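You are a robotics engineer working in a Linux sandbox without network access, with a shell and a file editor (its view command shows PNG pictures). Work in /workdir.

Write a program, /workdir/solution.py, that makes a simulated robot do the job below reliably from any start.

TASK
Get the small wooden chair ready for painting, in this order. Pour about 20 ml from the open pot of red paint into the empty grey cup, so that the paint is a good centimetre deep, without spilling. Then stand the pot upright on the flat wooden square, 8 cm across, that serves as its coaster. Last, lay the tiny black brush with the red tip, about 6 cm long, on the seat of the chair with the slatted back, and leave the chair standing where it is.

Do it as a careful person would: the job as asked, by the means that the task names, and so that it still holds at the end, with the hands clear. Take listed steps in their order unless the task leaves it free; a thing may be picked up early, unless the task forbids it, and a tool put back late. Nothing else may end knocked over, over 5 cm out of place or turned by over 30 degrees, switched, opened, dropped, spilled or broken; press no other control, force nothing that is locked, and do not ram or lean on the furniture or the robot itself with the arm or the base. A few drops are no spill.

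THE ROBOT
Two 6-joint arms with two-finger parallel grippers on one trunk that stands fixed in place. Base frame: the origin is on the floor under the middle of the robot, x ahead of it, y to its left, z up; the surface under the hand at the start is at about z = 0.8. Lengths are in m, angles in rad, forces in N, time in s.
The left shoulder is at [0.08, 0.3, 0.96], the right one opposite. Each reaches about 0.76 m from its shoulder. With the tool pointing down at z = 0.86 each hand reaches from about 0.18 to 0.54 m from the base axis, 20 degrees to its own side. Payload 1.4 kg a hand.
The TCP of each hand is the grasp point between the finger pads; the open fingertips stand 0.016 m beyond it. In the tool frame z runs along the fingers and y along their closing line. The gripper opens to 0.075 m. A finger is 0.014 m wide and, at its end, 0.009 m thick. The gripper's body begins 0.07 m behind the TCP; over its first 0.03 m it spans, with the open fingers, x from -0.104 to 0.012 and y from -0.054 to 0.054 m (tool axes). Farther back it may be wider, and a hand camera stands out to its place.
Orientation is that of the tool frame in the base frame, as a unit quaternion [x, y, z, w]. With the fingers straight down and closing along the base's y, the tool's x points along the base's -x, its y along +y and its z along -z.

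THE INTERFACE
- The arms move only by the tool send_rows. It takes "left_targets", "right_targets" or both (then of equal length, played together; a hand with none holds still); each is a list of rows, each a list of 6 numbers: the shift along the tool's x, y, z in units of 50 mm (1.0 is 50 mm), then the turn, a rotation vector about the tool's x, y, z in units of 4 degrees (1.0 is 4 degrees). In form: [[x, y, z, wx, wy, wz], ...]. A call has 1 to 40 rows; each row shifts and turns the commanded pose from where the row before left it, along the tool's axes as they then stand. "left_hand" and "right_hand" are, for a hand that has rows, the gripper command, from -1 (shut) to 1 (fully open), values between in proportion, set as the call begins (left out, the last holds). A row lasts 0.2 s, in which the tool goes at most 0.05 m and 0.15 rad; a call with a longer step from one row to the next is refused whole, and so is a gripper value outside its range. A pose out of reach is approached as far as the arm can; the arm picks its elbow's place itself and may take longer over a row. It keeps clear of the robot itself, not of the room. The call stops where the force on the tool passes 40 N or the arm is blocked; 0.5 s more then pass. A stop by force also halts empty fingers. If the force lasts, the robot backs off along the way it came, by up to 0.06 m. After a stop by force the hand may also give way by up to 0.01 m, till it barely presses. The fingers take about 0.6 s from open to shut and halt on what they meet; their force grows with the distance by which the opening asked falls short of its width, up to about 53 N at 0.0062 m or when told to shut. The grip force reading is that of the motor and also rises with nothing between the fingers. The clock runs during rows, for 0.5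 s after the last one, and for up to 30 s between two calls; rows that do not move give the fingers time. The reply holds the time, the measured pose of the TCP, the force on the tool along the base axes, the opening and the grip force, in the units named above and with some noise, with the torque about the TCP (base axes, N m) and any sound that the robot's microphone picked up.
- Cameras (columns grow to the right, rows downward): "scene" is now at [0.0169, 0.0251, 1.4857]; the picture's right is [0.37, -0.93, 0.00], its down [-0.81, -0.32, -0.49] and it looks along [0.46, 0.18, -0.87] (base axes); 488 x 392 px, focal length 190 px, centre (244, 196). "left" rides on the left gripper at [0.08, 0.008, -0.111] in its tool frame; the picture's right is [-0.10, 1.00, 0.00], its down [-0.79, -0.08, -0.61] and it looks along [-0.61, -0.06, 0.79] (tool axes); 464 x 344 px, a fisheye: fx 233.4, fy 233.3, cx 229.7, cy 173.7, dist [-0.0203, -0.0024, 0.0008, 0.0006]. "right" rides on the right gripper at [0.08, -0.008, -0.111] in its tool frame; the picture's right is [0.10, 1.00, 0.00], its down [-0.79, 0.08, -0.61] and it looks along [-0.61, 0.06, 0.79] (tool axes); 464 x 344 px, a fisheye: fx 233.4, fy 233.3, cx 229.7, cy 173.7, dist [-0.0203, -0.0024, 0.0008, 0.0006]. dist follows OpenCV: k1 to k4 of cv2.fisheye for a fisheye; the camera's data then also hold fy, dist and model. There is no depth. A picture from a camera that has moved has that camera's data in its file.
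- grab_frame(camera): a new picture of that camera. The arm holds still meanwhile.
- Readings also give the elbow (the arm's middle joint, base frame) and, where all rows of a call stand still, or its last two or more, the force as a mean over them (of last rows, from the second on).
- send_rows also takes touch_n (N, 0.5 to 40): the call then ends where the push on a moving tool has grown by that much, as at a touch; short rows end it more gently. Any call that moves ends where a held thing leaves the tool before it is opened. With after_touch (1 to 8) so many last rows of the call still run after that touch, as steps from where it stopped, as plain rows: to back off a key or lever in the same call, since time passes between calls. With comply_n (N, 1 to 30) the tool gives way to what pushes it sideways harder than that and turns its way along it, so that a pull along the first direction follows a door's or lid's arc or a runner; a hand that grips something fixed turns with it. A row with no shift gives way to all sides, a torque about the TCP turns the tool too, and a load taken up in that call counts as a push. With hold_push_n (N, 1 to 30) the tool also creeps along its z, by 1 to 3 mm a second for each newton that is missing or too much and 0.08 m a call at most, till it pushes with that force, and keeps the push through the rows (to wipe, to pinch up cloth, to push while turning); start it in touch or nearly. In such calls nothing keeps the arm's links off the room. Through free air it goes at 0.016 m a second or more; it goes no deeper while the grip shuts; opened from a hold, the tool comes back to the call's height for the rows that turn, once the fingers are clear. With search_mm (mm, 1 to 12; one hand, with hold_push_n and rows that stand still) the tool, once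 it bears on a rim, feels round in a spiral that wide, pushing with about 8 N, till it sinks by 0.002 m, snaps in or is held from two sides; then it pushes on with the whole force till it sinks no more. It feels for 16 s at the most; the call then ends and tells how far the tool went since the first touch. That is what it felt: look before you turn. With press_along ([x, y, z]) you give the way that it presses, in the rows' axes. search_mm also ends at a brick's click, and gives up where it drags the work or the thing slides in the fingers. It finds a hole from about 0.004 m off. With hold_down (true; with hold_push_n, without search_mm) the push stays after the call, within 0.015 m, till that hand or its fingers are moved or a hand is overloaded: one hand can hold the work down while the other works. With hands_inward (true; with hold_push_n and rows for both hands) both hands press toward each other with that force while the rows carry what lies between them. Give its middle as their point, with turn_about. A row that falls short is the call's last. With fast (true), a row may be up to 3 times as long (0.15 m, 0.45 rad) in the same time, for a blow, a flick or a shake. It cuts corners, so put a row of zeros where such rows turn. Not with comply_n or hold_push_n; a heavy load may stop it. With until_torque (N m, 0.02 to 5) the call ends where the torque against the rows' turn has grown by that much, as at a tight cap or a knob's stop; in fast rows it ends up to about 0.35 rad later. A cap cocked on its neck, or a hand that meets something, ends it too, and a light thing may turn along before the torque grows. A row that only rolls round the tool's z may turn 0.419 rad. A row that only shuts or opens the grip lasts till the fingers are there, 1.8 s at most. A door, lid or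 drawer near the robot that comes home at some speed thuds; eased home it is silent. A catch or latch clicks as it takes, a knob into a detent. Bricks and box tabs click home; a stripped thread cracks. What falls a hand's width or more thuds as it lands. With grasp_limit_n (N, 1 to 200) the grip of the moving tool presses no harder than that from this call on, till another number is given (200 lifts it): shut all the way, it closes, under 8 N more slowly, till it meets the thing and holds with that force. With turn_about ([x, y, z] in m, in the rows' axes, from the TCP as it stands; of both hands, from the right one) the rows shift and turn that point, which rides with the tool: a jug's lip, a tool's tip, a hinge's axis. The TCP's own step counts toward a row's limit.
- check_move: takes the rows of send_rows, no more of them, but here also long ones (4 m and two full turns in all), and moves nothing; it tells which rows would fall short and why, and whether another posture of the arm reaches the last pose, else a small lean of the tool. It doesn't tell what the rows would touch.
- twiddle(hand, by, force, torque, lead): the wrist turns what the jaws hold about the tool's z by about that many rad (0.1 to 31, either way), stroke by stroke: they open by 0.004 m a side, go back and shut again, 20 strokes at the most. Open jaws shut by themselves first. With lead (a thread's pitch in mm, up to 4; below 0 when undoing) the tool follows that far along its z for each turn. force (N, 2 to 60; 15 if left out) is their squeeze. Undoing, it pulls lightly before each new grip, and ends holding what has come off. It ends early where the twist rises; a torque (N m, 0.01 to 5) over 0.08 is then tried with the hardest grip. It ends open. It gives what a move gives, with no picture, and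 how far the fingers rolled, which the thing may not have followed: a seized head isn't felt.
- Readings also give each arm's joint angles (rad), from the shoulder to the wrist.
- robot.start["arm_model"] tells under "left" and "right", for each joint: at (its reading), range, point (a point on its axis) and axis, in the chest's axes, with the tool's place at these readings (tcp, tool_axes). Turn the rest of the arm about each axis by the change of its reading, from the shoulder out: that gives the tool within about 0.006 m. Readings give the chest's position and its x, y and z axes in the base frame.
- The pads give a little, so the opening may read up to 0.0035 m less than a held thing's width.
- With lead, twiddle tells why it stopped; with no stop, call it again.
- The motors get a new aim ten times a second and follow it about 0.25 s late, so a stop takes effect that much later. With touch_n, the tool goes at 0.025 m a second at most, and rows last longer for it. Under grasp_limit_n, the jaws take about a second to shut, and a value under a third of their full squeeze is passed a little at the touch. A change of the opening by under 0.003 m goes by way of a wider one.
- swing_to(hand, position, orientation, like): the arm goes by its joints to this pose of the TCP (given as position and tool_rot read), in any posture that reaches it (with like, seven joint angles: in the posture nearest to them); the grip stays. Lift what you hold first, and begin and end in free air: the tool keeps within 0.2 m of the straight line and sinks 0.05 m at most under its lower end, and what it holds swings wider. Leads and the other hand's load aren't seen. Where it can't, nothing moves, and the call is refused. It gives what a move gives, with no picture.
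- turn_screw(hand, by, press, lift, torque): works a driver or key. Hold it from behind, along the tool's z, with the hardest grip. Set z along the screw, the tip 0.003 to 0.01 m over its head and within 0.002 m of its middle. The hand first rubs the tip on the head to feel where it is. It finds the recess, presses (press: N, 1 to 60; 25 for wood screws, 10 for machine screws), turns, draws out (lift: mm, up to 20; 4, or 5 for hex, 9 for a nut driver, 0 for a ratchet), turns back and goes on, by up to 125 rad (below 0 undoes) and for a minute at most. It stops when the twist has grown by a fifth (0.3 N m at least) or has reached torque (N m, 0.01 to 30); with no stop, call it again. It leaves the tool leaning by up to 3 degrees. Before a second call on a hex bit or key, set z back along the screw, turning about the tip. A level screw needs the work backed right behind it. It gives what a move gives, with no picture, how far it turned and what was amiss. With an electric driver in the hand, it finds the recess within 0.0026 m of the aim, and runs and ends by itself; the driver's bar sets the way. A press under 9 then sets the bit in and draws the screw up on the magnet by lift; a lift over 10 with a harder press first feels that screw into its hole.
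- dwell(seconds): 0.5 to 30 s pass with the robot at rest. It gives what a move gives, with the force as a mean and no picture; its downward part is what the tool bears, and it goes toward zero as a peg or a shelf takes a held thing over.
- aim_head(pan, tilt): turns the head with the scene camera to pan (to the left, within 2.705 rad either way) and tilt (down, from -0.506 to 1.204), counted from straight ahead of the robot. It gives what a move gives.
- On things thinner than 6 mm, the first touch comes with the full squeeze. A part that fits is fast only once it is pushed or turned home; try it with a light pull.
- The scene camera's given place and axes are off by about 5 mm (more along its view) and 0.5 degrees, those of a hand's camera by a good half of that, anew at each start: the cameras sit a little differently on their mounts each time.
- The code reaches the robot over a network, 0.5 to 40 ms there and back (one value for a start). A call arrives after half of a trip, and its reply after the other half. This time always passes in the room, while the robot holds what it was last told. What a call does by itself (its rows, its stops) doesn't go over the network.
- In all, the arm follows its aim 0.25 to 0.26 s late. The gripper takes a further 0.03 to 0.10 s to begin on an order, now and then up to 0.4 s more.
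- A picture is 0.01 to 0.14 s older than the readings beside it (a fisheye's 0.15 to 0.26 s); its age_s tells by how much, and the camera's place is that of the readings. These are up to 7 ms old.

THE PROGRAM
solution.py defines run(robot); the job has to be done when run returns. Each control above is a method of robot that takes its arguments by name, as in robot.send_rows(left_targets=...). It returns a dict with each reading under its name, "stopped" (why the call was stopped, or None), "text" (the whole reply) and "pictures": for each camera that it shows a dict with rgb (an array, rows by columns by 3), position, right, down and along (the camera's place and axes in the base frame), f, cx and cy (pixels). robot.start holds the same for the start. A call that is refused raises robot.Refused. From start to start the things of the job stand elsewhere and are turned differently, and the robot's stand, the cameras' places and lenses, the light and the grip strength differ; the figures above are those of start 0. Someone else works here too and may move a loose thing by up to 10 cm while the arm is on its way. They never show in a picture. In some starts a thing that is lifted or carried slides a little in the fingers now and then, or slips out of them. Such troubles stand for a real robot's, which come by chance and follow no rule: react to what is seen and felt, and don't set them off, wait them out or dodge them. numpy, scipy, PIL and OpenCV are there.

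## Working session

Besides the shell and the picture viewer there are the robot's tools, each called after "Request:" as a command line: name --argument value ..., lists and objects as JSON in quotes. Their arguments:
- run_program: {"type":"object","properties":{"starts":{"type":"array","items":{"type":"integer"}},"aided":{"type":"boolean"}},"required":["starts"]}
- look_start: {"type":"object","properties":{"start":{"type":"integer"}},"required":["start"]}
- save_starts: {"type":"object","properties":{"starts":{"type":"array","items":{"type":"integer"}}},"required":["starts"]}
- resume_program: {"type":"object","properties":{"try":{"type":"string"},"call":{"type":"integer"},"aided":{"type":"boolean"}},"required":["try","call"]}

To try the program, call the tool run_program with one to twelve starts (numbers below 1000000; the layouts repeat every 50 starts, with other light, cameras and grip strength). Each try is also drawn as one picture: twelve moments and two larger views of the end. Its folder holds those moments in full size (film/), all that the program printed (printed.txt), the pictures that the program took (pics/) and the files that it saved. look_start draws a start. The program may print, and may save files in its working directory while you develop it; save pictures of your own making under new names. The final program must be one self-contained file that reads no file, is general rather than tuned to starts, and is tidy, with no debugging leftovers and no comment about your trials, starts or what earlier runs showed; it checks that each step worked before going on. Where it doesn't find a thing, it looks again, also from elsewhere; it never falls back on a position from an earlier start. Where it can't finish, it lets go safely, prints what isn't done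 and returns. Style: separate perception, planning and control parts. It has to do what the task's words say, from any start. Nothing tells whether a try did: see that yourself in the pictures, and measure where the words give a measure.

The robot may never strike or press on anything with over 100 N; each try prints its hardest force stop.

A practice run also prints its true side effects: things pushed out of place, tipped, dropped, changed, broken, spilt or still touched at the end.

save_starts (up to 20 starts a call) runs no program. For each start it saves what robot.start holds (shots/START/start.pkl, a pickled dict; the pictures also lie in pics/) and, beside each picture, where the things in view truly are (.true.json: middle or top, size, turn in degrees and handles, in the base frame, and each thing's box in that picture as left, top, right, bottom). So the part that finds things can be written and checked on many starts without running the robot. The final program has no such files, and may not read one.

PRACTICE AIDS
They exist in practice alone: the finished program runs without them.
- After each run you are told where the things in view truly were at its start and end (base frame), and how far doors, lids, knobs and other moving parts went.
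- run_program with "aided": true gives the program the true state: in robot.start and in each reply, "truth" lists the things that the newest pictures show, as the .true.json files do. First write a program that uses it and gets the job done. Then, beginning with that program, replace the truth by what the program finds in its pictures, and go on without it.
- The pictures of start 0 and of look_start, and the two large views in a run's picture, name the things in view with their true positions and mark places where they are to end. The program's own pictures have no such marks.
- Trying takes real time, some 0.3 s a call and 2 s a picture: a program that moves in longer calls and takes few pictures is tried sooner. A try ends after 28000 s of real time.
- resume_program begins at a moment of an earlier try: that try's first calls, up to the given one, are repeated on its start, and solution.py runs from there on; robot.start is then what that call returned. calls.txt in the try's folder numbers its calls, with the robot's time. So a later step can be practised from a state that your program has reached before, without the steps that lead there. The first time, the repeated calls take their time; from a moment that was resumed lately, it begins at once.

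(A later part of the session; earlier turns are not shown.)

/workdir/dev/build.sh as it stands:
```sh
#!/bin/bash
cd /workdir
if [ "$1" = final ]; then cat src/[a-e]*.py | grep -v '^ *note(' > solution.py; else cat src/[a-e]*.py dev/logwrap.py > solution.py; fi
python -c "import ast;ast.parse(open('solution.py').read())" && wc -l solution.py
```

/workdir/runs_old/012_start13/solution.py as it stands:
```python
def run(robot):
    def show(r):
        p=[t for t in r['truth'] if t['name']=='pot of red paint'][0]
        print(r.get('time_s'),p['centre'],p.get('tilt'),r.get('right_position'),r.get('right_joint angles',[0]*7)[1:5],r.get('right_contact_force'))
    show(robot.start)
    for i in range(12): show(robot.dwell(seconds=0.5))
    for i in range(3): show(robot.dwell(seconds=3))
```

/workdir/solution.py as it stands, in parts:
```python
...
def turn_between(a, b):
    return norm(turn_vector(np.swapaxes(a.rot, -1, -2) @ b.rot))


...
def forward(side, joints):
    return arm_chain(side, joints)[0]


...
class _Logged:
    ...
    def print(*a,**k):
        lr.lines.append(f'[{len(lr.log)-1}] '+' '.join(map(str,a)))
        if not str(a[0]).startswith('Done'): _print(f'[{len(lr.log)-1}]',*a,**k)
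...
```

```bash
cd /workdir && cat src/c1_paths.py src/c2_plans.py
```

```text
# ======================================================================================
# Planning: what is in the way, and where the hands go
# ======================================================================================

def hand_balls(opening):
    """Balls (x, y, z, radius) in the tool frame that outline the fingers and the hand."""
    half = opening / 2
    finger = [(0.0, 0.004, 0.010, 0.006), (-0.002, 0.004, -0.002, 0.008),
              (-0.005, 0.005, -0.017, 0.011), (0.001, 0.007, -0.035, 0.010),
              (-0.022, 0.006, -0.036, 0.010), (0.003, 0.008, -0.052, 0.011),
              (-0.022, 0.008, -0.056, 0.010), (-0.045, 0.008, -0.056, 0.010),
              (-0.070, 0.008, -0.064, 0.009), (0.005, 0.010, -0.068, 0.010)]
    balls = [(x, s * (half + y), z, r) for x, y, z, r in finger for s in (-1, 1)]
    balls += [(x, 0.0, z, 0.010) for x, z in ((-0.022, -0.038), (-0.045, -0.056), (-0.01, -0.056))]
    wide = max(half + 0.004, 0.029)
    balls += [(x, y, -0.083, 0.014) for x in (-0.091, -0.068, -0.046, -0.024, -0.001)
              for y in (-wide, -wide / 3, wide / 3, wide)]
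    balls += [(-HAND_OFFSET, 0.0, z, 0.032) for z in (-0.12, -0.15, -0.18)]
    balls += [(-0.088, 0.0, -0.118, 0.021), (0.087, 0.0, -0.119, 0.021)]
    balls += [(x, 0.0, -0.124, 0.009) for x in (0.02, 0.04, 0.06)]
    return np.array(balls)


def hand_screens(tool, opening):
    """The hand as it may hide things from its camera, whose place on it is not quite known."""
    hand = hand_balls(opening)
    doubt = np.interp(hand[:, 2], [-0.05, 0.0], [0.003, 0.0])
    return Balls(tool.points(hand[:, :3] + vector(0.0, doubt * np.sign(hand[:, 1]), 0.0)), hand[:, 3] + doubt + 0.002)


FINGER_BALLS = 6
NO_LOAD = np.zeros((0, 4))


def robot_balls(side, joints, opening, load=NO_LOAD):
    """Centres and radii of the balls of the load, the hand and the arm, in this order."""
    tool, shoulder, elbow, wrist, yaw_axis = arm_chain(side, joints)
    local = np.vstack([load, hand_balls(opening)])
    hub = tool.point([-HAND_OFFSET, 0.0, -HAND_LENGTH])
    links = [(hub - 0.07 * yaw_axis, 0.041), (wrist, 0.045), (wrist - 0.04 * yaw_axis, 0.035)]
    links += [(wrist + k * (elbow - wrist), 0.045) for k in (0.2, 0.4, 0.6, 0.8)]
    links += [(elbow + k * (shoulder - elbow), 0.055) for k in (0.0, 0.2, 0.4)]
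    centres = np.concatenate([tool.points(local[:, :3]),
                              np.stack([centre for centre, _ in links], axis=-2)], axis=-2)
    return centres, np.concatenate([local[:, 3], [radius for _, radius in links]])


class TableTop:
    @staticmethod
    def distance(points):
        return points[..., 2] - TABLE_Z


ROBOT_STAND = [Block(Pose(np.array([-0.1, 0.0, 0.7])), (0.26, 0.5, 0.18)),
               Post(np.zeros(2), 0.08, 1.0)]
WORKSPACE_EDGE = Block(Pose(np.array([0.5, -1.0, 1.0])), (1.0, 0.49, 1.0))


def arm_obstacle(side, joints, opening, load=NO_LOAD):
    """An arm as the other arm has to see it, with room for the errors of both."""
    centres, radii = robot_balls(side, joints, opening, load)
    return Balls(centres, radii + 0.025)


def chair_obstacles(chair):
    """The seat with the legs under it, and the raked back."""
    seat = Block(chair @ Pose(vector(0.0, 0.0, SEAT_HEIGHT / 2)), SEAT_HALF + (SEAT_HEIGHT / 2,))
    rise = (CHAIR_HEIGHT - SEAT_HEIGHT) / 2
    back = chair @ Pose(vector(-0.040, 0.0, SEAT_HEIGHT + rise), turn([0.0, -0.17, 0.0]))
    return [seat, Block(back, (0.006, SEAT_HALF[1], rise + 0.001))]


@dataclass
class Checker:
    """Measures the room round one arm, with a given opening and load, among obstacles.
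    The fingertips and the load may touch the `supports`; the rest of the arm may not.
    The shape of the `clutter` is only a guess, so it makes the room scant but never nil.
    `correction` takes a planned pose to the one that the arm would read there."""
    side: str
    obstacles: list
    supports: list
    clutter: Ground
    opening: float
    load: np.ndarray
    correction: Pose

    def clearance(self, joints, offset=0.0):
        centres, radii = robot_balls(self.side, joints, self.opening, self.load)
        centres = centres - offset
        skip = len(self.load) + FINGER_BALLS
        gaps = [(shape.distance(centres) - radii).min(axis=-1) for shape in self.obstacles]
        gaps += [(shape.distance(centres) - radii)[..., skip:].min(axis=-1) for shape in self.supports]
        if self.clutter:
            gaps.append(np.maximum((self.clutter.distance(centres) - radii).min(axis=-1) + 0.005, 0.009))
        return np.min(gaps, axis=0)

    def rate(self, tools, ample=0.02, give=0.0):
        """For a batch of tool poses, from 0 (impossible) to 1 (ample room and reach)."""
        joints = nearest_joints(self.side, tools)
        slack = reach_slack(self.side, tools, give)
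        if self.correction:
            slack = np.minimum(slack + 0.005, reach_slack(self.side, self.correction @ tools, give))
        rating = np.tanh(np.maximum(slack, 0.0) / (0.018 + 2 * give))
        reachable = np.flatnonzero(rating)
        for first in range(0, len(reachable), 1000):
            part = reachable[first:first + 1000]
            rating[part] *= np.tanh(np.maximum(self.clearance(joints[part]) - 0.003, 0.0) / ample)
        return rating


class JointSpace:
    """Paths of a hand that may turn as it likes."""
    scale = np.array([0.45, 0.45, 0.35, 0.22, 0.17, 0.1])
    wander = 1 / scale

    def __init__(self, side):
        self.side = side

    def state(self, pose):
        return inverse(self.side, pose)

    @staticmethod
    def joints(states):
        return states


class CarrySpace:
    """Paths on which a held vessel stays upright enough: its position, yaw, pitch and roll."""
    scale = np.array([1.0, 1.0, 1.0, 0.12, 0.12, 0.12])
    wander = np.array([1.0, 1.0, 0.7, 6.0, 1.0, 0.0])

    def __init__(self, side, hold):
        self.side, self.hold = side, hold

    def state(self, pose):
        vessel = pose @ self.hold
        return np.append(vessel.pos, Rotation.from_matrix(vessel.rot).as_euler("ZYX"))

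    def joints(self, states):
        angles = np.clip(states[:, 3:], [-np.pi, -0.6, -0.2], [np.pi, 0.3, 0.2])
        vessel = Pose(states[:, :3], Rotation.from_euler("ZYX", angles).as_matrix())
        return inverse(self.side, vessel @ self.hold.inverse())


def plan_path(space, checker, start, goal, margin, flare, offset):
    """A joint path between two tool poses that keeps the margin, or None.

    At the ends the room may be as small as it is there; it has to grow by `flare` times the
    distance from them. The search grows two random trees toward each other and then cuts
    the corners of the route it found.
    """
    ends = np.array([space.state(start), space.state(goal)])
    end_joints = space.joints(ends)
    end_room = np.minimum(checker.clearance(end_joints, offset), margin) - 0.003
    least_slack = min(joint_slack(end_joints).min() - 0.001, 0.001)
    random = np.random.default_rng(0)

    def between(a, b):
        return np.linspace(a, b, int(norm((b - a) * space.scale) / 0.012) + 2)

    def allowed(states):
        joints = space.joints(states)
        apart = norm((states[:, None] - ends) * space.scale)
        needed = np.minimum((end_room + flare * apart).min(axis=1), margin)
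        return (joint_slack(joints) >= least_slack) & (checker.clearance(joints, offset) >= needed)

    def grow(tree, target):
        """Extends the tree toward the target; returns the new branch and whether it arrived."""
        branch = min(tree, key=lambda b: norm((b[-1] - target) * space.scale))
        states = between(branch[-1], target)
        blocked = np.flatnonzero(~allowed(states))
        count = blocked[0] if len(blocked) else len(states)
        if count > 2 or not len(blocked):
            branch = branch + [states[count - 1]]
            tree.append(branch)
        return branch, not len(blocked)

    trees = [[[ends[0]]], [[ends[1]]]]
    route, arrived = grow(trees[0], ends[1])
    for attempt in range(0 if arrived else 500):
        first = attempt % 2
        centre = ends[0] + random.random() * (ends[1] - ends[0])
        spread = 0.04 + 0.14 * min(attempt / 100, 1.0)
        near, _ = grow(trees[first], centre + random.normal(size=len(centre)) * spread * space.wander)
        far, arrived = grow(trees[1 - first], near[-1])
        if arrived:
            route = near + far[-2::-1] if first == 0 else far + near[-2::-1]
            break
    if not arrived:
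        return None
    path = np.vstack([between(a, b) for a, b in zip(route, route[1:])])
    for _ in range(80 if len(route) > 2 else 0):
        i, j = np.sort(random.choice(len(path), 2, replace=False))
        short = between(path[i], path[j])
        if allowed(short).all():
            path = np.vstack([path[:i], short, path[j + 1:]])
    return space.joints(path)


def plan_rise(side, start, height, most_pitch):
    """Straight up to the height, pitching forward only as far as the wrist needs it."""
    pitches = np.linspace(0.0, most_pitch, 50)
    across = np.cross(heading(inverse(side, start)[0]), UP)
    path = []
    for z in np.linspace(start.pos[2], max(height, start.pos[2]), 15):
        poses = Pose(vector(start.pos[0], start.pos[1], z), turn(pitches[:, None] * across) @ start.rot)
        joints = inverse(side, poses)
        usable = np.flatnonzero(joint_slack(joints) > 0.002)
        if not len(usable):
            break
        path.append(joints[usable[0]])
        pitches = pitches[usable[0]:]
    return np.array(path).reshape(-1, 6)


def parked_pose(side, pitch=0.45):
    """Folded and swung outward, out of the head camera's view of the table."""
    swing = {"left": 1.15, "right": -0.2}[side]
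    return forward(side, np.array([swing, -0.45, 1.85, min(1.5 - pitch, 1.4), 0.0, 0.0]))


FAR, NEAR = 0.10, 0.045
OPENINGS = {POT: FULL_OPENING, BRUSH: 0.024}
ALL_ROUND = rad(np.arange(-180, 180, 6))
POUR_HEIGHT, LOWEST_CAMERA, RESTING_GIVE = 0.013, 0.04, 0.012
FIRST_DROP_TILT, FULLEST_TILT = rad(41), rad(64)


@dataclass
class Grip:
    """A way of holding a thing: `hold` is its pose in the tool's frame."""
    side: str
    thing: Thing
    hold: Pose
    liking: float = 1.0

    @property
    def load(self):
        return np.column_stack([self.hold.points(self.thing.body[:, :3]), self.thing.body[:, 3]])

    def tool(self, pose):
        return pose @ self.hold.inverse()


def pot_grips(side):
    """From above for pouring, or pitched forward, higher up and less deep, for a long reach."""
    for pitch in (5, 10, 15, 20, 25, 30, 36, 44, 50, 56):
        height, depth = (np.interp(pitch, [20, 56], ends) for ends in ([0.030, 0.034], [0.0, 0.008]))
        tool = Pose(height * UP, tool_rotation(0.0, rad(pitch))) @ Pose(-depth * UP)
        yield Grip(side, POT, tool.inverse())


def brush_grips(side):
    """Across the handle, with the fingertips on the table; best with both equally low."""
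    for end, pitch, lean in itertools.product(rad([0, 180]), rad(np.arange(-20, 51, 10)), rad([0, -7, 7])):
        tips = Pose(vector(np.mean(BRUSH_HANDLE), 0.0, 0.005 * abs(np.sin(pitch))),
                    turn([lean, 0.0, 0.0]) @ tool_rotation(end, pitch))
        liking = np.exp(-(lean / 0.2) ** 2 - (pitch / 1.3) ** 2)
        yield Grip(side, BRUSH, (tips @ Pose(-FINGERTIP * UP)).inverse(), liking)


def standoff(side, tools, distance, most_lean):
    """The tools drawn back along their fingers, leaning outward as far as the reach needs it."""
    leans = np.linspace(0.0, most_lean, 5).reshape((-1,) + (1,) * tools.pos.ndim)
    rot = turn(leans * np.cross(heading(inverse(side, tools)[..., 0]), UP)) @ tools.rot
    poses = Pose(tools.pos - distance * rot[..., 2], rot)
    worth = np.minimum(reach_slack(side, poses), 0.008 + 0.15 * distance) - 1e-3 * leans[..., 0]
    return poses[(np.argmax(worth, axis=0), *np.indices(worth.shape[1:]))]


def pouring_pose(grip, cup, azimuth, tilt):
    """The pot, tipped back over the cup. Paint runs from its lip down its wall, so both the
    lip and the edge of the foot below it are kept over the cup's mouth. The pot is held
    higher while nothing runs, and where the hand's camera would come near the table."""
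    height = CUP_HEIGHT + POUR_HEIGHT + np.interp(tilt, [rad(30), FIRST_DROP_TILT], [0.012, 0.0])
    pot = Pose(vector(POT_HEIGHT * np.sin(tilt) / 2, 0.0, height), pitched(tilt))
    pot = pot @ Pose(vector(POT_RADIUS, 0.0, 0.0))
    lift = np.maximum(LOWEST_CAMERA - grip.tool(pot).point(CAMERA_IN_TOOL)[..., 2:], 0.0)
    return Pose(cup.pos, align(UP, cup.axis(2)) @ yawed(azimuth)) @ pot.shifted(lift * UP)


def pot_capacity(tilt):
    """Millilitres that the pot can hold at a tilt."""
    radius, height = POT_INSIDE
    across = np.linspace(-1.0, 1.0, 201)
    depths = np.maximum(height - radius * (across + 1) * np.tan(tilt)[..., None], 0.0)
    return 4e6 * radius ** 2 * np.mean(np.sqrt(1 - across ** 2) * depths, axis=-1)


def tilt_for_more(tilt, amount):
    """The tilt at which so many more millilitres have left the pot than at the given one."""
    tilts = rad(np.arange(80.0, 20.0, -1.0))
    return np.interp(pot_capacity(tilt) - amount, pot_capacity(tilts), tilts)


def thing_obstacles(thing, pose):
    """The shapes of a thing; the first is the one on which something may be set down."""
    if thing is CHAIR:
        return chair_obstacles(pose)
    if thing is COASTER:
        return [Block(pose, COASTER_HALF + (COASTER_HEIGHT,))]
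    if thing is BRUSH:
        return [Block(pose, (BRUSH_HALF, BRUSH_RADIUS, 2 * BRUSH_RADIUS))]
    radius, height = (POT_RADIUS, POT_HEIGHT) if thing is POT else (CUP_RADIUS, CUP_HEIGHT)
    return [Post(pose.pos, radius, height + pose.pos[2] - TABLE_Z)]


class Planner:
    """Chooses grips, places and paths in a scene; every choice is rated from 0 to 1.
    A choice that is made again with `like`, the earlier pose, keeps near that if it can."""

    def __init__(self, scene):
        self.scene = scene

    def checker(self, side, opening, load=NO_LOAD, without=None, support=None, landmark=None):
        """`support` is TableTop or the thing that the load is to come near."""
        obstacles, supports = ROBOT_STAND + [WORKSPACE_EDGE], []
        (supports if support else obstacles).append(TableTop)
        if CHAIR not in self.scene.poses:
            obstacles.append(self.scene.chair_range)
        for thing, pose in self.scene.poses.items():
            if thing is not without:
                top, *others = thing_obstacles(thing, pose)
                (supports if thing is support else obstacles).append(top)
                obstacles += others
        correction = self.scene.corrections[landmark].get(side) if landmark else None
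        return Checker(side, obstacles, supports, self.scene.ground, opening, load, correction)

    def vantage(self, side, spot):
        """The best rating and tool pose for a look down at a spot of the table."""
        azimuths, pitches = grid(ALL_ROUND, rad([0, 10, 20, 30, 40]))
        rot = tool_rotation(azimuths, pitches)
        tools = Pose(on_table(*spot).pos + 0.25 * rot[..., 2] / rot[..., 2:, 2], rot)
        return best_of(tools, self.checker(side, FULL_OPENING).rate(tools) * np.cos(pitches) ** 3)

    def lookout(self, side, opening, load, tool, lean):
        """A pose well behind the tool's for the first close look. Till then the hand's place
        among the things is in doubt by centimetres, so it needs much room."""
        backs, asides, ups = grid([0.0, 0.03, 0.06], [0.0, -0.03, 0.03, -0.06, 0.06], [0.0, 0.02, 0.04])
        tools = Pose(tool.pos + asides[:, None] * tool.axis(1) + ups[:, None] * UP, np.tile(tool.rot, (len(ups), 1, 1)))
        tools = standoff(side, tools, FAR, lean) @ Pose(-backs[:, None] * UP)
        liking = np.exp(-(backs + np.abs(asides) + ups) / 0.6)
        return best_of(tools, liking * self.checker(side, opening, load).rate(tools, 0.03))[1]

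    def rate_setting(self, grip, poses, support=TableTop, landmark=None):
        """How well the hand can take or leave its thing at each of the poses."""
        checker = self.checker(grip.side, OPENINGS[grip.thing], grip.load, grip.thing, support, landmark)
        tools = grip.tool(poses)
        rating = checker.rate(tools)
        checker.correction = None
        for distance in (NEAR, FAR):
            usable = np.flatnonzero(rating)
            if len(usable):
                above = standoff(grip.side, tools[usable], distance, 3.5 * distance)
                rating[usable] = np.minimum(rating[usable], np.sqrt(checker.rate(above)))
        return rating

    def picking(self, grip, like=None):
        """The rating of the best way to take the thing where it stands, and its pose for that.
        The brush may be taken a little askew and to one side, since the closing fingers right it."""
        pose = self.scene.poses[grip.thing]
        if grip.thing is POT:
            turns, asides, liking = ALL_ROUND, 0.0 * ALL_ROUND, grip.liking
        else:
            turns, asides = grid(rad([0, -8, 8, -16, 16, -24, 24]), [0.0, -0.005, 0.005])
            liking = grip.liking * np.exp(-(turns / 0.6) ** 2 - (asides / 0.009) ** 2)
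        poses = pose @ Pose(vector(0.0, asides, 0.0), yawed(turns))
        support = COASTER if grip.thing is POT else CHAIR if pose.pos[2] > TABLE_Z + 0.03 else TableTop
        return best_of(poses, liking * self.rate_setting(grip, poses, support, grip.thing), like)

    def pouring(self, grip, like=None):
        """The best rating for pouring, and the pose in which the pot rests over the cup."""
        azimuths, rests = grid(ALL_ROUND, rad([18, 25, 32]))
        cup = self.scene.poses[CUP]
        checker = self.checker(grip.side, 2 * POT_RADIUS, grip.load, POT, CUP, CUP)
        poses = pouring_pose(grip, cup, azimuths, rests)
        resting = grip.tool(poses)
        stages = [standoff(grip.side, resting, FAR, 0.0)]
        stages += [grip.tool(pouring_pose(grip, cup, azimuths, tilt + 0 * rests))
                   for tilt in (FIRST_DROP_TILT, FULLEST_TILT)]
        ratings = [checker.rate(resting, give=RESTING_GIVE)] + [checker.rate(stage) for stage in stages]
        flatness = np.maximum([rad(150) - resting.tilt, rad(105) - stages[-1].tilt], 0.0)
        liking = np.exp(-(flatness[0] / 0.7) ** 2 - (flatness[1] / 0.45) ** 2)
        return best_of(poses, liking * np.min(ratings, axis=0), like)

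    def looking_into_cup(self, grip, like):
        """A pose of the pot beside the cup from which the hand's camera sees the paint in there."""
        azimuths, pitches, distances = grid(ALL_ROUND, rad([20, 30, 40]), [0.16, 0.2, 0.24, 0.28])
        eyes = self.scene.poses[CUP].pos + distances[:, None] * unit(1.15 * UP - heading(azimuths))
        tools = Pose(eyes + CUP_HEIGHT * UP, tool_rotation(azimuths, pitches)) @ Pose(-CAMERA_IN_TOOL)
        checker = self.checker(grip.side, 2 * POT_RADIUS, grip.load, landmark=CUP)
        return best_of(tools @ grip.hold, checker.rate(tools) * np.exp(-distances / 0.3), like)

    def standing_on_coaster(self, grip, like=None):
        """The pot creeps away from the arm as it is set down, so the aim is a little short."""
        coaster = self.scene.poses[COASTER]
        yaws, leans, short = grid(ALL_ROUND, rad([0, 5, 10]), [0.003, 0.007])
        places = coaster.point(COASTER_HEIGHT * UP) - short[:, None] * heading(yaws)
        poses = Pose(places + POT_RADIUS * np.sin(leans)[:, None] * UP, yawed(yaws) @ pitched(leans))
        liking = np.exp(-(leans / 0.15) ** 2 - ((short - 0.003) / 0.0065) ** 2)
        return best_of(poses, liking * self.rate_setting(grip, poses, COASTER, COASTER), like)

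    def laying_on_seat(self, grip, like=None):
        """The brush may lie any way round, and the hand may lean about it."""
        yaws, leans, ahead = grid(ALL_ROUND[::2], rad(np.arange(-30, 31, 10)), [0.004, 0.012])
        closing = grip.hold.inverse().axis(1)
        rolls = leans - np.arctan(closing[2] / closing[1])
        poses = self.scene.poses[CHAIR] @ Pose(vector(ahead, 0.0, SEAT_HEIGHT + BRUSH_RADIUS),
                                               yawed(yaws) @ turn(vector(rolls, 0.0, 0.0)))
        poses = poses @ Pose(-BRUSH.middle)
        liking = np.exp(-(leans / 0.6) ** 2 - (ahead / 0.03) ** 2)
        return best_of(poses, liking * self.rate_setting(grip, poses, CHAIR, CHAIR), like)

    def stopover(self, thing, takers, users):
        """A bare place at which one of the rated grips can leave the thing for one of the others:
        its rating, the first grip and the thing's pose there."""
        places = self.scene.ground.bare_places(0.045)
        places = places[np.random.default_rng(0).permutation(len(places))[:90]]
        index, yaws = grid(np.arange(len(places)), ALL_ROUND[::2])
        poses = Pose(places[index], yawed(yaws))
        leave, take = (np.array([rating * grip.liking * self.rate_setting(grip, poses) for rating, grip in rated])
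                       for rated in (takers, users))
        take = take.max(axis=0)
        if thing is POT:
            take = take.reshape(len(places), -1).max(axis=1)[index]
        origin = self.scene.poses.get(thing, self.scene.poses.get(CUP, poses[0])).pos
        rating = leave * take * np.exp(-norm(poses.pos - origin) / 2.0)
        first, best = np.unravel_index(np.argmax(rating), rating.shape)
        return rating[first, best], takers[first][1], poses[best]

    def setting_aside(self, grip, tool):
        """A pose at a bare place, near the hand if it can be, at which to leave its thing."""
        places = self.scene.ground.bare_places(0.04)
        index, yaws = grid(np.arange(len(places)), ALL_ROUND[::3])
        poses = Pose(places[index], yawed(yaws))
        return best_of(poses, self.rate_setting(grip, poses) * np.exp(-norm(poses.pos - tool.pos) / 0.5))[1]

    def fetching(self, thing, use, held=None):
        """The grip in which to take a thing for a use and, where no one grip serves well
        enough for both, the pose at which it is to be set down and taken anew; else None."""
        grips = [grip for side in SIDES for grip in (pot_grips if thing is POT else brush_grips)(side)]
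        takers = [(1.0, held)] if held else best_rated([(self.picking(grip)[0], grip) for grip in grips], 16)
        rating, grip = max(((taking * use(grip)[0], grip) for taking, grip in takers),
                           key=lambda rated: rated[0], default=(0.0, None))
        if rating < 0.4 and takers:
            level = [grip for grip in grips if grip.liking > 0.7 and grip.hold.rot[1, 1] > 0.999]
            users = best_rated([(use(grip)[0], grip) for grip in level], 4)
            relayed, first, pose = self.stopover(thing, takers[:4], users) if users else (0.0, None, None)
            if 0.7 * relayed > rating:
                return first, pose
        return grip if rating > 0.0 else None, None


def best_of(poses, ratings, like=None):
    nearness = 1.0 if like is None else 1.0 + np.exp(-(turn_between(like, poses) / 0.6) ** 2)
    best = np.argmax(ratings * nearness)
    return ratings[best], poses[best]


def best_rated(rated, count):
    return sorted((pair for pair in rated if pair[0] > 0), key=lambda pair: -pair[0])[:count]
```

```bash
cd /workdir && cat src/d_control.py
```

```text
# ======================================================================================
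# Control: moving the soft arms exactly, gripping and feeling for a surface
# ======================================================================================

class Trouble(Exception):
    """A step did not go as planned; the caller may look again and retry."""


BRISK, CARRY, GENTLE, TIPPING = 0.028, 0.014, 0.006, 0.0025


class Arm:
    """One arm. Each joint sags under its load and, through friction, trails its command by a
    dead band that grows with that load. The command is therefore led by the sag and by the
    band in the direction of travel; what is left over is learnt on the way as a bias.
    A nearly straight arm sways if its elbow moves fast, so the elbow's step a row is limited.
    `offset` is how far the readings were last seen to lie from the head's view of the scene,
    and `usual_offset` is how far they may be expected to at the next place."""

    SAG = np.array([0.0, 0.005, 0.002, 0.075, 0.06, 0.0])
    BAND = np.array([0.003, 0.004, 0.003, 0.003, 0.004, 0.004])
    BAND_GROWTH = np.array([0.0, 0.0105, 0.009, 0.072, 0.08, 0.0])
    ELBOW_STEP = ([0.5, 1.1], [0.012, 0.1])
    ROW_SHIFT, ROW_TURN, MOST_ROWS = 0.05, rad(4.0), 40

    def __init__(self, robot, side):
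        self.robot, self.side = robot, side
        self.reading = robot.start
        self.command = self.pose
        self.bias, self.excess = np.zeros(6), np.zeros(6)
        self.offset, self.usual_offset = np.zeros(3), np.zeros(3)
        self.grip = None

    @property
    def pose(self):
        rot = Rotation.from_quat(self.reading[f"{self.side}_tool_rot"]).as_matrix()
        return Pose(np.array(self.reading[f"{self.side}_position"]), rot)

    @property
    def joints(self):
        return inverse(self.side, self.pose)

    @property
    def opening(self):
        return self.reading[f"{self.side}_gripper_width"]

    @property
    def load(self):
        return self.grip.load if self.grip else NO_LOAD

    @property
    def held(self):
        return Balls(self.pose.points(self.load[:, :3]), self.load[:, 3])

    @property
    def holds_pot(self):
        return bool(self.grip) and self.grip.thing is POT

    @property
    def parked(self):
        return np.abs(self.joints - inverse(self.side, parked_pose(self.side)))[:3].max() < 0.1

    def _sag_and_band(self, joints):
        moment = gravity_load(self.side, joints, 0.25 if self.holds_pot else 0.0)
        return self.bias + self.SAG * moment, self.BAND + self.BAND_GROWTH * np.abs(moment)

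    def _lead(self):
        """How far each joint's command is ahead of the joint beyond the sag, and its band."""
        sag, band = self._sag_and_band(self.joints)
        return inverse(self.side, self.command) - self.joints - sag, band

    def wait(self, seconds):
        self.reading = self.robot.dwell(seconds=seconds)

    def _send(self, rows, **options):
        self.reading = self.robot.send_rows(**{f"{self.side}_targets": rows}, **options)
        fell_short = "out of reach" in self.reading["text"]
        if self.reading["stopped"] or fell_short:
            self.command, self.bias = self.pose, np.zeros(6)
            raise Trouble(f"the {self.side} arm stopped: {self.reading['stopped'] or 'out of reach'}")

    def _command_joints(self, joints):
        """Sends a sequence of commanded joint vectors as rows of tool steps."""
        rows, ends = [], []
        last = self.command
        for pose in (forward(self.side, q) for q in joints):
            twist = turn_vector(last.rot.T @ pose.rot)
            parts = int(max(norm(pose.pos - last.pos) / 0.048, norm(twist) / 0.145)) + 1
            stride = (pose.pos - last.pos) / parts
            for _ in range(parts):
                row = np.concatenate([last.rot.T @ stride / self.ROW_SHIFT,
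                                      twist / parts / self.ROW_TURN])
                last = Pose(last.pos + stride, last.rot @ turn(twist / parts))
                rows.append(row.tolist())
                ends.append(last)
        for first in range(0, len(rows), self.MOST_ROWS):
            batch = rows[first:first + self.MOST_ROWS]
            self.command = ends[first + len(batch) - 1]
            self._send(batch)

    def follow(self, path, pace=BRISK, learning=0.3):
        """Moves along a joint path from where the arm is. `pace` is the longest step a row,
        for the whole path or for each of its points."""
        start = self.joints
        path = np.vstack([start, path])
        if joint_slack(path).min() < min(joint_slack(start), 0.0) - 0.002:
            raise Trouble(f"the way leads out of the {self.side} arm's reach")
        tool = forward(self.side, path)
        stretching = np.abs(np.diff(path[:, 2])) / np.interp(path[1:, 2], *self.ELBOW_STEP)
        strides = np.maximum(norm(np.diff(tool.pos, axis=0)), 0.25 * turn_between(tool[:-1], tool[1:]))
        length = np.concatenate([[0.0], np.cumsum(np.maximum(strides / pace, stretching) + 1e-9)])
        count = int(np.ceil(length[-1])) + 4
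        speed = np.minimum(np.minimum(np.arange(1, count + 1) / 2.5, (np.arange(count, 0, -1) / 6) ** 1.5), 1.0)
        marks = np.cumsum(speed) / speed.sum() * length[-1]
        wanted = np.stack([np.interp(marks, length, path[:, i]) for i in range(6)], axis=1)

        senses = [np.clip(np.divide(*self._lead()), -1.0, 1.0)]
        for stride in np.diff(np.vstack([start, wanted]), axis=0):
            senses.append(np.clip(senses[-1] + np.clip(stride / 0.0015, -1.0, 1.0), -1.0, 1.0))
        sag, band = self._sag_and_band(wanted)
        self._command_joints(np.clip(wanted + sag + senses[1:] * band,
                                     JOINT_LOW - [0.04, 0.04, 0.1, 0.04, 0.04, 0.03], JOINT_HIGH + 0.035))
        note("moved", np.max(pace), (self.pose.pos - tool.pos[-1]) * 1000, strides.sum() * 1000, learning)

        lead, band = self._lead()
        beyond = np.abs(lead) > band
        slid = (np.abs(senses[-1]) > 0.99) & (np.abs(self.joints - start) > 0.003)
        excess = lead - band * np.sign(np.where(beyond, lead, senses[-1]))
        self.excess = np.clip(excess, -0.012, 0.012) * (beyond | slid)
        self.bias += learning * self.excess

    def settle(self, goal, tolerance):
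        for _ in range(2):
            if norm(self.pose.pos - goal.pos) < tolerance and turn_between(self.pose, goal) < 8 * tolerance:
                break
            self.bias += 0.4 * self.excess
            self.follow([nearest_joints(self.side, goal)], GENTLE)

    def line(self, goal, pace=CARRY, tolerance=None):
        """Moves the tool straight to the goal, and settles there if a tolerance is given."""
        self.follow(nearest_joints(self.side, straight_line(self.pose, goal))[1:], pace)
        if tolerance:
            self.settle(goal, tolerance)

    def lower_until_touch(self, goal, beyond, lag, step=0.0025):
        """Steps down through the goal till the tool stays `lag` behind; True on such a touch.
        A swaying arm may rise on the way, so it is the lowest height reached that counts."""
        lowest = height = self.pose.pos[2]
        while height > goal.pos[2] - beyond - lag:
            height -= step
            level = Pose(vector(goal.pos[0], goal.pos[1], height), goal.rot)
            self.follow([nearest_joints(self.side, level)], GENTLE, learning=0.0)
            lowest = min(lowest, self.pose.pos[2])
            if lowest - height > lag:
                return True
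        return False

    def ease(self, lift):
        """Takes back the command to `lift` above the place where the tool rests."""
        self.follow([nearest_joints(self.side, self.pose.shifted(lift * UP))], GENTLE, learning=0.0)

    def set_opening(self, width):
        self._send([[0.0] * 6], **{f"{self.side}_hand": float(2 * width / FULL_OPENING - 1)})

    def let_go(self, width):
        self.grip = None
        self.set_opening(width)

    def squeeze(self, force):
        self._send([[0.0] * 6], grasp_limit_n=force, **{f"{self.side}_hand": -1.0})
```

```bash
cd /workdir && cat src/e_task.py
```

```text
# ======================================================================================
# The job: looking, fetching, pouring and putting down, each checked before the next
# ======================================================================================

HEAD_AIMS = ((0.1, 0.62), (0.15, 0.93), (-0.4, 0.7), (0.6, 0.7))
SEARCH_SPOTS = ((0.5, 0.14), (0.5, -0.08), (0.48, 0.36), (0.66, 0.22), (0.66, 0.0), (0.45, -0.28), (0.64, -0.22))
MARGINS_AND_FLARES = ((0.045, 0.4), (0.033, 0.4), (0.033, 0.25), (0.02, 0.25), (0.02, 0.12), (0.008, 0.12))
SQUEEZE = {POT: 30.0, BRUSH: 20.0}
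TOUCH_LAG, RELEASE_LIFT = {POT: 0.006, BRUSH: 0.0042}, {POT: -0.002, BRUSH: 0.001}
HELD_OPENING, MOST_SLIDE = {POT: (0.040, 0.052), BRUSH: (0.0012, 0.008)}, 0.009
WANTED_ML, LEAST_ML, TRIES = 20.0, 15.0, 8
MOST_OFF_COASTER, MOST_OFF_SEAT = (0.014, 0.018, 0.022), 0.024


def reachable(side, tool, give):
    """The tool's pose, leaning a little if the reach needs it; the arm may fall short by `give`."""
    tool = standoff(side, tool, 0.0, rad(8))
    if reach_slack(side, tool, give) < 0.0:
        raise Trouble(f"the {side} arm cannot reach so far")
    return tool


class Job:
    def __init__(self, robot):
        self.robot = robot
        self.arms = {side: Arm(robot, side) for side in SIDES}
        self.scene = Scene()
        self.planner = Planner(self.scene)
        self.aim = None
        self.missed_at_last_look = dict.fromkeys(THINGS, 0)
        self.most_tilt, self.surplus = FIRST_DROP_TILT, 0.0

    # ---- looking ---------------------------------------------------------------------

    def head_picture(self, aim):
        if aim != self.aim:
            self.robot.aim_head(pan=aim[0], tilt=aim[1])
            self.aim = aim
        screens = sum((arm_obstacle(arm.side, arm.joints, arm.opening, arm.load)
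                       for arm in self.arms.values()), NO_BALLS)
        return Picture(self.robot.grab_frame(camera="scene")["pictures"]["scene"], screens)

    def hand_picture(self, arm):
        screens = hand_screens(arm.pose, arm.opening)
        return Picture(self.robot.grab_frame(camera=arm.side)["pictures"][arm.side], screens)

    def missing(self, things=THINGS):
        held = [arm.grip.thing for arm in self.arms.values() if arm.grip]
        return [thing for thing in things if thing not in self.scene.poses and thing not in held]

    def look_down(self, things, spot, radius):
        """Seeks things with a free hand's camera from above a spot of the table."""
        rating, tool, arm = max(((*self.planner.vantage(arm.side, spot), arm) for arm in self.arms.values()
                                 if not arm.grip), key=lambda option: option[0])
        if rating > 0.05:
            self.travel(arm, tool)
            picture = self.hand_picture(arm)
            self.park()
            self.scene.seek(picture, things, spot, radius)

    def inspect(self, thing):
        """Checks from right above what has been taken for a thing from afar."""
        self.look_down([thing], self.scene.poses.pop(thing).pos[:2], 0.08)
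        if thing not in self.scene.poses:
            self.scene.doubt(thing)

    def look_round(self, needed):
        """Seeks with the head; returns a picture of the table with no arm in it, if it took one."""
        overview = None
        for aim in HEAD_AIMS[:1] + HEAD_AIMS:
            picture = self.head_picture(aim)
            if aim == HEAD_AIMS[0]:
                self.scene.follow(picture)
            if all(arm.parked for arm in self.arms.values()):
                overview, sought = overview or picture, self.missing()
                self.scene.seek(picture, sought)
                if CHAIR in sought and CHAIR in self.scene.poses:
                    note("scene", self.scene.poses)
                    self.inspect(CHAIR)
            if not self.missing(needed):
                break
            self.park()
        return overview

    def survey(self, *needed):
        """Brings the scene up to date, looking again and from elsewhere for the needed things."""
        needed += (CHAIR,)
        overview = self.look_round(needed)
        for spot in SEARCH_SPOTS:
            sought = self.missing(needed)
            if not sought:
                break
            self.look_down(sought, spot, 0.16)
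            for thing in sought:
                if thing in self.scene.poses and norm(self.scene.poses[thing].pos[:2] - spot) > 0.1:
                    self.inspect(thing)
        note("scene", self.scene.poses)
        if overview:
            self.scene.map_ground(overview)
        if self.missing(needed):
            self.scene.doubted.clear()
            self.withdraw()
            raise Trouble(f"the {self.missing(needed)[0].name} is nowhere to be seen")

    def sight(self, arm, thing, expected, reach, picture, turns=(0.0,), least_visible=0.0):
        """The thing's pose as this arm's readings would have it, or None if it is not there."""
        shift = expected.pos - self.scene.poses[thing].pos
        others = {other: pose.shifted(shift) for other, pose in self.scene.poses.items()
                  if other is not thing and pose.pos[2] > self.scene.poses[thing].pos[2] - 0.004}
        sighting = track(picture.behind(body_balls(others) + arm.held), thing, expected, reach, FROM_HAND, turns)
        note("sight", thing, expected, sighting, arm)
        return sighting.pose if sighting and sighting.visible > least_visible else None

    def recognise(self, arm, thing, picture):
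        """The first close look at a thing: it must be the right one, and stand as was planned for."""
        expected = self.scene.poses[thing].shifted(arm.usual_offset)
        seen = self.sight(arm, thing, expected, 0.04, picture, SMALL_TURNS[:len(thing.yaws)], 0.5)
        if seen is None or norm(seen.pos - expected.pos) > 0.05:
            return None
        return seen if thing is not CUP or has_colours(picture, CUP, seen.pos, close_cup_colours) else None

    def place_neighbours(self, arm, landmark, picture):
        """Places the tall things beside a landmark by the look that has just placed that."""
        correction = self.scene.corrections[landmark][arm.side]
        for thing, planned in list(self.scene.poses.items()):
            if thing in (POT, CUP, CHAIR) and 0.0 < norm(planned.pos - self.scene.poses[landmark].pos) < 0.18:
                seen = self.sight(arm, thing, correction @ planned, 0.026, picture, least_visible=0.65)
                if seen and norm(seen.pos - correction.point(planned.pos)) < 0.035:
                    middle = (correction.inverse() @ seen).point(thing.middle)
                    self.scene.place(thing, Pose(vector(*middle[:2], planned.pos[2]), correction.rot.T @ seen.rot))

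    def check_hold(self, arm, picture=None):
        """Checks that the fingers hold their thing, and measures how the pot lies in them.
        Returns how far it has sunk; it may have slid down to where its neck catches."""
        grip = arm.grip
        low, high = HELD_OPENING[grip.thing]
        if not low < arm.opening < high:
            arm.grip = None
            raise Trouble(f"the {grip.thing.name} is not in the hand")
        expected = arm.pose @ grip.hold
        if grip.thing is POT:
            picture = picture or self.hand_picture(arm)
            sighting = (track(picture, POT, expected, 0.012, IN_HAND)
                        or track(picture, POT, expected.shifted(-0.018 * UP), 0.012, IN_HAND))
            note("hold", grip.thing, expected, sighting, arm)
            if sighting:
                grip.hold = arm.pose.inverse() @ sighting.pose
        return expected.pos[2] - (arm.pose @ grip.hold).pos[2]

    # ---- moving ----------------------------------------------------------------------

    def travel(self, arm, goal, pace=None):
        """Takes the hand to a pose in free air, with as much room as can be had."""
        goal = forward(arm.side, nearest_joints(arm.side, goal))
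        space = CarrySpace(arm.side, arm.grip.hold) if arm.holds_pot else JointSpace(arm.side)
        checker = self.planner.checker(arm.side, arm.opening, arm.load)
        checker.obstacles += [arm_obstacle(other.side, other.joints, other.opening)
                              for other in self.arms.values() if other is not arm]
        for margin, flare in MARGINS_AND_FLARES:
            path = plan_path(space, checker, arm.pose, goal, margin, flare, arm.offset)
            if path is not None:
                room = checker.clearance(path, arm.offset)
                note("travel", margin * 1000, flare * 10, room[0] * 1000, room.min() * 1000, room[-1] * 1000)
                return arm.follow(path, np.clip(0.003 + 0.55 * room, GENTLE, pace or (CARRY if arm.grip else BRISK)))
        raise Trouble(f"there is no free way for the {arm.side} arm")

    def park(self):
        """Takes both arms out of the head camera's view, with what they hold."""
        for arm in self.arms.values():
            if not arm.parked:
                height = min(arm.pose.pos[2] + 0.06 if CHAIR in self.scene.poses else 1.03, 1.03)
                spare = rad(30) - (arm.pose @ arm.grip.hold).tilt if arm.holds_pot else rad(50)
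                arm.follow(plan_rise(arm.side, arm.pose, height, max(spare, 0.0)), CARRY if arm.grip else BRISK)
                self.travel(arm, parked_pose(arm.side, np.pi - arm.grip.hold.tilt) if arm.holds_pot
                            else parked_pose(arm.side))
                arm.offset = arm.usual_offset

    def withdraw(self):
        """Leaves what the hands hold at a bare place and parks both arms."""
        for arm in self.arms.values():
            if arm.grip:
                if CHAIR not in self.scene.poses:
                    self.park()
                self.put_on_table(arm, self.planner.setting_aside(arm.grip, arm.pose))
        self.park()

    def correct(self, arm, landmark, first=False, needed=True):
        """Looks at a thing and notes the correction from planned poses to this arm's readings."""
        planned, corrections = self.scene.poses[landmark], self.scene.corrections[landmark]
        picture = self.hand_picture(arm)
        if arm.grip:
            self.check_hold(arm, picture)
        if first:
            seen = self.recognise(arm, landmark, picture)
        else:
            seen = self.sight(arm, landmark, corrections[arm.side] @ planned, 0.012, picture)
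        if seen is None and not needed:
            return corrections[arm.side]
        if seen is None:
            (self.scene.doubt if first else self.scene.forget)(landmark)
            self.scene.seek(picture.behind(arm.held), [landmark], planned.pos[:2], 0.14)
            raise Trouble(f"the {landmark.name} is not where it was expected")
        corrections[arm.side] = seen @ planned.inverse()
        arm.offset = arm.pose.pos - corrections[arm.side].inverse().point(arm.pose.pos)
        if first:
            arm.usual_offset = (arm.usual_offset + seen.point(landmark.middle) - planned.point(landmark.middle)) / 2
            self.place_neighbours(arm, landmark, picture)
        return corrections[arm.side]

    def home_in(self, grip, landmark, plan, last, lean=3.5):
        """Nears the pose that the plan chooses at a thing to within `last`, looking three times,
        and plans anew after the first look. Returns the pose and its correction. Where the last
        look has failed twice after good ones, the view from there is poor and may be done without."""
        def above(distance):
            return standoff(arm.side, correction @ grip.tool(pose), distance, lean * max(distance, 0.03))

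        def choose(like=None):
            rating, chosen = plan(grip, like)
            note("plan", rating)
            if rating == 0.0:
                raise Trouble(f"the {arm.side} arm cannot reach the {landmark.name} like this")
            return chosen

        arm = self.arms[grip.side]
        pose = choose()
        for _ in range(3):
            lookout = self.planner.lookout(arm.side, arm.opening, arm.load, grip.tool(pose), lean * FAR)
            self.travel(arm, lookout.shifted(arm.usual_offset))
            correction = self.correct(arm, landmark, first=True)
            earlier, pose = pose, choose(pose)
            if turn_between(earlier, pose) < rad(20):
                break
        self.travel(arm, above(NEAR), CARRY)
        correction = self.correct(arm, landmark)
        arm.line(above(last), GENTLE)
        needed = self.missed_at_last_look[landmark] < 2
        self.missed_at_last_look[landmark] += 1
        correction = self.correct(arm, landmark, needed=needed)
        self.missed_at_last_look[landmark] = 0
        return pose, correction

    def back_off(self, arm, distance):
        arm.line(standoff(arm.side, arm.pose, distance, 3.5 * distance), CARRY)

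    # ---- handling --------------------------------------------------------------------

    def pick(self, grip):
        arm, thing = self.arms[grip.side], grip.thing
        arm.set_opening(OPENINGS[thing])
        planned, correction = self.home_in(grip, thing, self.planner.picking, 0.014)
        pose = correction @ planned
        goal = reachable(arm.side, grip.tool(pose), 0.002)
        if thing is BRUSH:
            arm.line(goal.shifted(0.006 * UP), GENTLE, 0.0015)
            if not arm.lower_until_touch(goal, 0.012, TOUCH_LAG[BRUSH]):
                raise Trouble("the fingers did not meet the table")
            arm.ease(-0.0025)
        else:
            arm.line(goal, GENTLE, 0.002)
        arm.squeeze(SQUEEZE[thing])
        hold = arm.pose.inverse() @ pose if thing is POT else grip.hold
        arm.grip = replace(grip, hold=Pose(hold.pos * [1, 0, 1], grip.hold.rot), liking=1.0)
        self.scene.forget(thing)
        arm.line(arm.pose.shifted(0.012 * UP), GENTLE)
        self.back_off(arm, 0.04)
        if self.check_hold(arm) > MOST_SLIDE:
            self.put_down(arm, planned, correction, 0.007)
            raise Trouble(f"the {thing.name} slid in the fingers and has been put back")

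    def put_down(self, arm, pose, correction, doubt):
        """Sets the held thing down by feel, from as much above as its height is in doubt.
        Returns the pose in which it is then seen, and the picture that shows it."""
        grip = arm.grip
        goal = reachable(arm.side, grip.tool(correction @ pose), 0.005)
        arm.line(goal.shifted(doubt * UP), GENTLE, 0.0015)
        if not arm.lower_until_touch(goal, doubt + 0.008, TOUCH_LAG[grip.thing]):
            raise Trouble(f"the {grip.thing.name} met nothing to rest on")
        note("touch", (arm.pose.pos - goal.pos) * 1000)
        left_at = arm.pose @ grip.hold
        arm.ease(RELEASE_LIFT[grip.thing])
        note("eased", (arm.pose.pos - goal.pos) * 1000)
        arm.let_go(min(OPENINGS[grip.thing], arm.opening + 0.014 if grip.thing is BRUSH else 1.0))
        self.scene.place(grip.thing, pose)
        self.back_off(arm, NEAR)
        expected = Pose(left_at.pos, correction.rot @ yawed(pose.yaw))
        picture = self.hand_picture(arm)
        seen = self.sight(arm, grip.thing, expected, 0.016, picture)
        self.back_off(arm, FAR - NEAR)
        if seen is None:
            self.scene.forget(grip.thing)
            raise Trouble(f"the {grip.thing.name} is not where it was put down")
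        return seen, picture

    def put_on_table(self, arm, pose):
        correction = Pose(arm.usual_offset * [1, 1, 0])
        self.travel(arm, standoff(arm.side, arm.grip.tool(correction @ pose), 0.07, 0.25))
        self.put_down(arm, pose, correction, 0.024)

    def put_on(self, thing, support, plan):
        """Fetches a thing and puts it on another; returns how far from that one's middle it ends."""
        arm = self.fetch(thing, plan, support)
        pose, correction = self.home_in(arm.grip, support, plan, 0.02)
        seen, picture = self.put_down(arm, pose, correction, 0.007)
        planned = correction.inverse() @ seen
        self.scene.place(thing, Pose(vector(*planned.pos[:2], pose.pos[2]), planned.rot))
        expected = correction @ self.scene.poses[support]
        under = self.sight(arm, support, expected, 0.016, picture) or expected
        self.park()
        note("on seat" if thing is BRUSH else "on coaster", under.inverse().point(seen.pos) * 1000)
        return under.inverse().point(seen.pos)[:2]

    def fetch(self, thing, use, needed):
        """Gets the thing into a hand in a grip that suits its use; returns that arm."""
        for _ in range(3):
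            self.survey(thing, needed)
            held = next((arm.grip for arm in self.arms.values() if arm.grip), None)
            grip, stopover = self.planner.fetching(thing, use, held)
            if grip is None:
                self.park()
                for doubtful in [needed] if held else [needed, thing]:
                    self.inspect(doubtful)
                raise Trouble(f"there is no way to bring the {thing.name} to the {needed.name}")
            note("fetch", grip, stopover)
            arm = self.arms[grip.side]
            if not held:
                self.pick(grip)
            if stopover is None:
                return arm
            self.put_on_table(arm, stopover)
            self.withdraw()
        raise Trouble(f"no grip on the {thing.name} suits its use")

    @property
    def poured(self):
        """Millilitres in the cup: what the pot cannot hold at its greatest tilt so far, plus
        what the paint's depth has shown to be in there beyond that."""
        return pot_capacity(FIRST_DROP_TILT) - pot_capacity(self.most_tilt) + self.surplus

    def tip(self, arm, cup, azimuth, goal):
        """Tips the pot over the cup, in stages between which both are sighted anew.
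        While no paint runs, the pot may stay a little short of its place."""
        tilt = angle_between((arm.pose @ arm.grip.hold).axis(2), cup.axis(2))
        for stage in [*np.arange(max(tilt + rad(6), rad(35)), goal - rad(1.5), rad(6)), goal]:
            tilts = np.linspace(tilt, stage, 12)[1:]
            tools = arm.grip.tool(pouring_pose(arm.grip, cup, azimuth, tilts))
            reached = reach_slack(arm.side, tools, np.interp(tilts, rad([32, 38]), [RESTING_GIVE, 0.0])) > 0.001
            arm.follow(nearest_joints(arm.side, tools)[reached], TIPPING if stage > rad(38) else GENTLE)
            picture = self.hand_picture(arm)
            self.check_hold(arm, picture)
            if angle_between(picture.camera.pos - cup.point(CUP.middle), cup.axis(2)) < rad(76):
                cup = blend(cup, self.sight(arm, CUP, cup, 0.01, picture) or cup, 0.5)
            tilt = angle_between((arm.pose @ arm.grip.hold).axis(2), cup.axis(2))
            self.most_tilt = max(self.most_tilt, tilt)
            note("tilt", np.degrees([stage, tilt]))
        return cup

    def gauge(self, arm, cup, reach):
        """Checks the amount poured against the paint's depth; False where that is hidden.
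        The depth is the rougher measure, so a small difference counts only in part."""
        picture = self.hand_picture(arm)
        cup = self.sight(arm, CUP, cup, reach, picture)
        depth = cup and paint_depth(picture.behind(arm.held), cup)
        if depth is not None:
            self.surplus = 0.0
            difference = millilitres(depth) - self.poured
            self.surplus = difference - np.clip(0.65 * difference, -3.5, 3.5)
        note("depth", np.degrees(self.most_tilt), self.poured, depth and millilitres(depth))
        return depth is not None

    # ---- the three steps -------------------------------------------------------------

    def pour(self):
        arm = self.fetch(POT, self.planner.pouring, CUP)
        resting, correction = self.home_in(arm.grip, CUP, self.planner.pouring, 0.0, lean=0.0)
        cup, gauged = correction @ self.scene.poses[CUP], False
        self.scene.tests[CUP] = used_cup_colours
        for _ in range(4):
            if self.poured > WANTED_ML - 1.5 or self.most_tilt > FULLEST_TILT:
                break
            more = min(WANTED_ML - self.poured, 0.65 * WANTED_ML)
            goal = min(tilt_for_more(self.most_tilt, more), FULLEST_TILT + rad(3))
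            try:
                cup = self.tip(arm, cup, resting.yaw, goal)
                arm.wait(5.0)
            finally:
                if arm.grip:
                    cup = self.tip(arm, cup, resting.yaw, resting.tilt)
            arm.wait(4.0)
            gauged = self.gauge(arm, cup, 0.008)
        arm.wait(20.0)
        arm.line(standoff(arm.side, arm.pose, NEAR, 0.0), GENTLE)
        rating, beside = self.planner.looking_into_cup(arm.grip, resting)
        if not gauged and rating > 0.0:
            self.travel(arm, correction @ arm.grip.tool(beside))
            self.gauge(arm, cup, 0.02)
        if self.poured < LEAST_ML and self.most_tilt < FULLEST_TILT:
            raise Trouble("there is too little paint in the cup")

    def stand_pot(self):
        self.survey(POT, COASTER)
        if self.scene.off_coaster() < 0.01:
            return
        for allowed in MOST_OFF_COASTER:
            if norm(self.put_on(POT, COASTER, self.planner.standing_on_coaster)) < allowed:
                return
        raise Trouble("the pot stands over the coaster's edge")

    def lay_brush(self):
        if np.abs(self.put_on(BRUSH, CHAIR, self.planner.laying_on_seat)).max() > MOST_OFF_SEAT:
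            raise Trouble("the brush lies at the seat's edge")

    def recover(self):
        """Backs away from whatever went wrong."""
        for arm in self.arms.values():
            if arm.grip and arm.opening < HELD_OPENING[arm.grip.thing][0]:
                arm.grip = None
            if not arm.parked:
                with contextlib.suppress(Trouble):
                    self.back_off(arm, NEAR)

    def carry_out(self, step):
        """Tries a step till it has worked or the tries are used up."""
        for _ in range(TRIES):
            try:
                if not any(arm.grip for arm in self.arms.values()):
                    self.withdraw()
                step()
                return True
            except Trouble as trouble:
                print(f"Trying again: {trouble}.")
                self.recover()
        return False


def run(robot):
    job = Job(robot)
    steps = [(job.pour, "pouring the paint"), (job.stand_pot, "standing the pot on its coaster"),
             (job.lay_brush, "laying the brush on the chair")]
    while steps and job.carry_out(steps[0][0]):
        print(f"Done: {steps.pop(0)[1]}.")
    job.carry_out(job.withdraw)
    if steps:
        print("Not done: " + "; ".join(name for _, name in steps) + ".")
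```

```bash
cd /workdir && cat dev/ed.py && cp -r src /workdir/dev/src_030 && python - <<'E'
import sys
sys.path.insert(0,'/workdir')
import numpy as np, scipy
print(np.__version__, scipy.__version__)
import solution as S
try:
    p=S.forward('left',np.array([[0,0.4,1.6,1.0,0,0.]]))
    print(S.turn_between(p[:-1],p[1:]))
except Exception as e: print('ERR',repr(e))
E
python -c "import pyflakes" ; python -c "import pylint"; dev/build.sh final; awk 'length>115{print FILENAME": "FNR": "length}' solution.py; grep -n "note\|TODO\|debug\|trial\|start [0-9]" solution.py
```

```text
def sub(path, old, new, count=1):
    path='/workdir/src/'+path
    s=open(path).read(); assert old in s, (path, old); open(path,'w').write(s.replace(old,new,count))
def between(path, start, end, new):
    path='/workdir/src/'+path
    s=open(path).read(); a=s.index(start); b=s.index(end,a+1) if end else len(s); open(path,'w').write(s[:a]+new+s[b:])
2.3.5 1.16.1
[]
2027 solution.py
solution.py: 409: 117
solution.py: 902: 116
solution.py: 990: 118
solution.py: 1302: 120
solution.py: 1755: 117
solution.py: 1797: 116
1779:        """Looks at a thing and notes the correction from planned poses to this arm's readings."""Traceback (most recent call last):
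  File "<string>", line 1, in <module>
    import pyflakes
ModuleNotFoundError: No module named 'pyflakes'
Traceback (most recent call last):
  File "<string>", line 1, in <module>
    import pylint
ModuleNotFoundError: No module named 'pylint'
```

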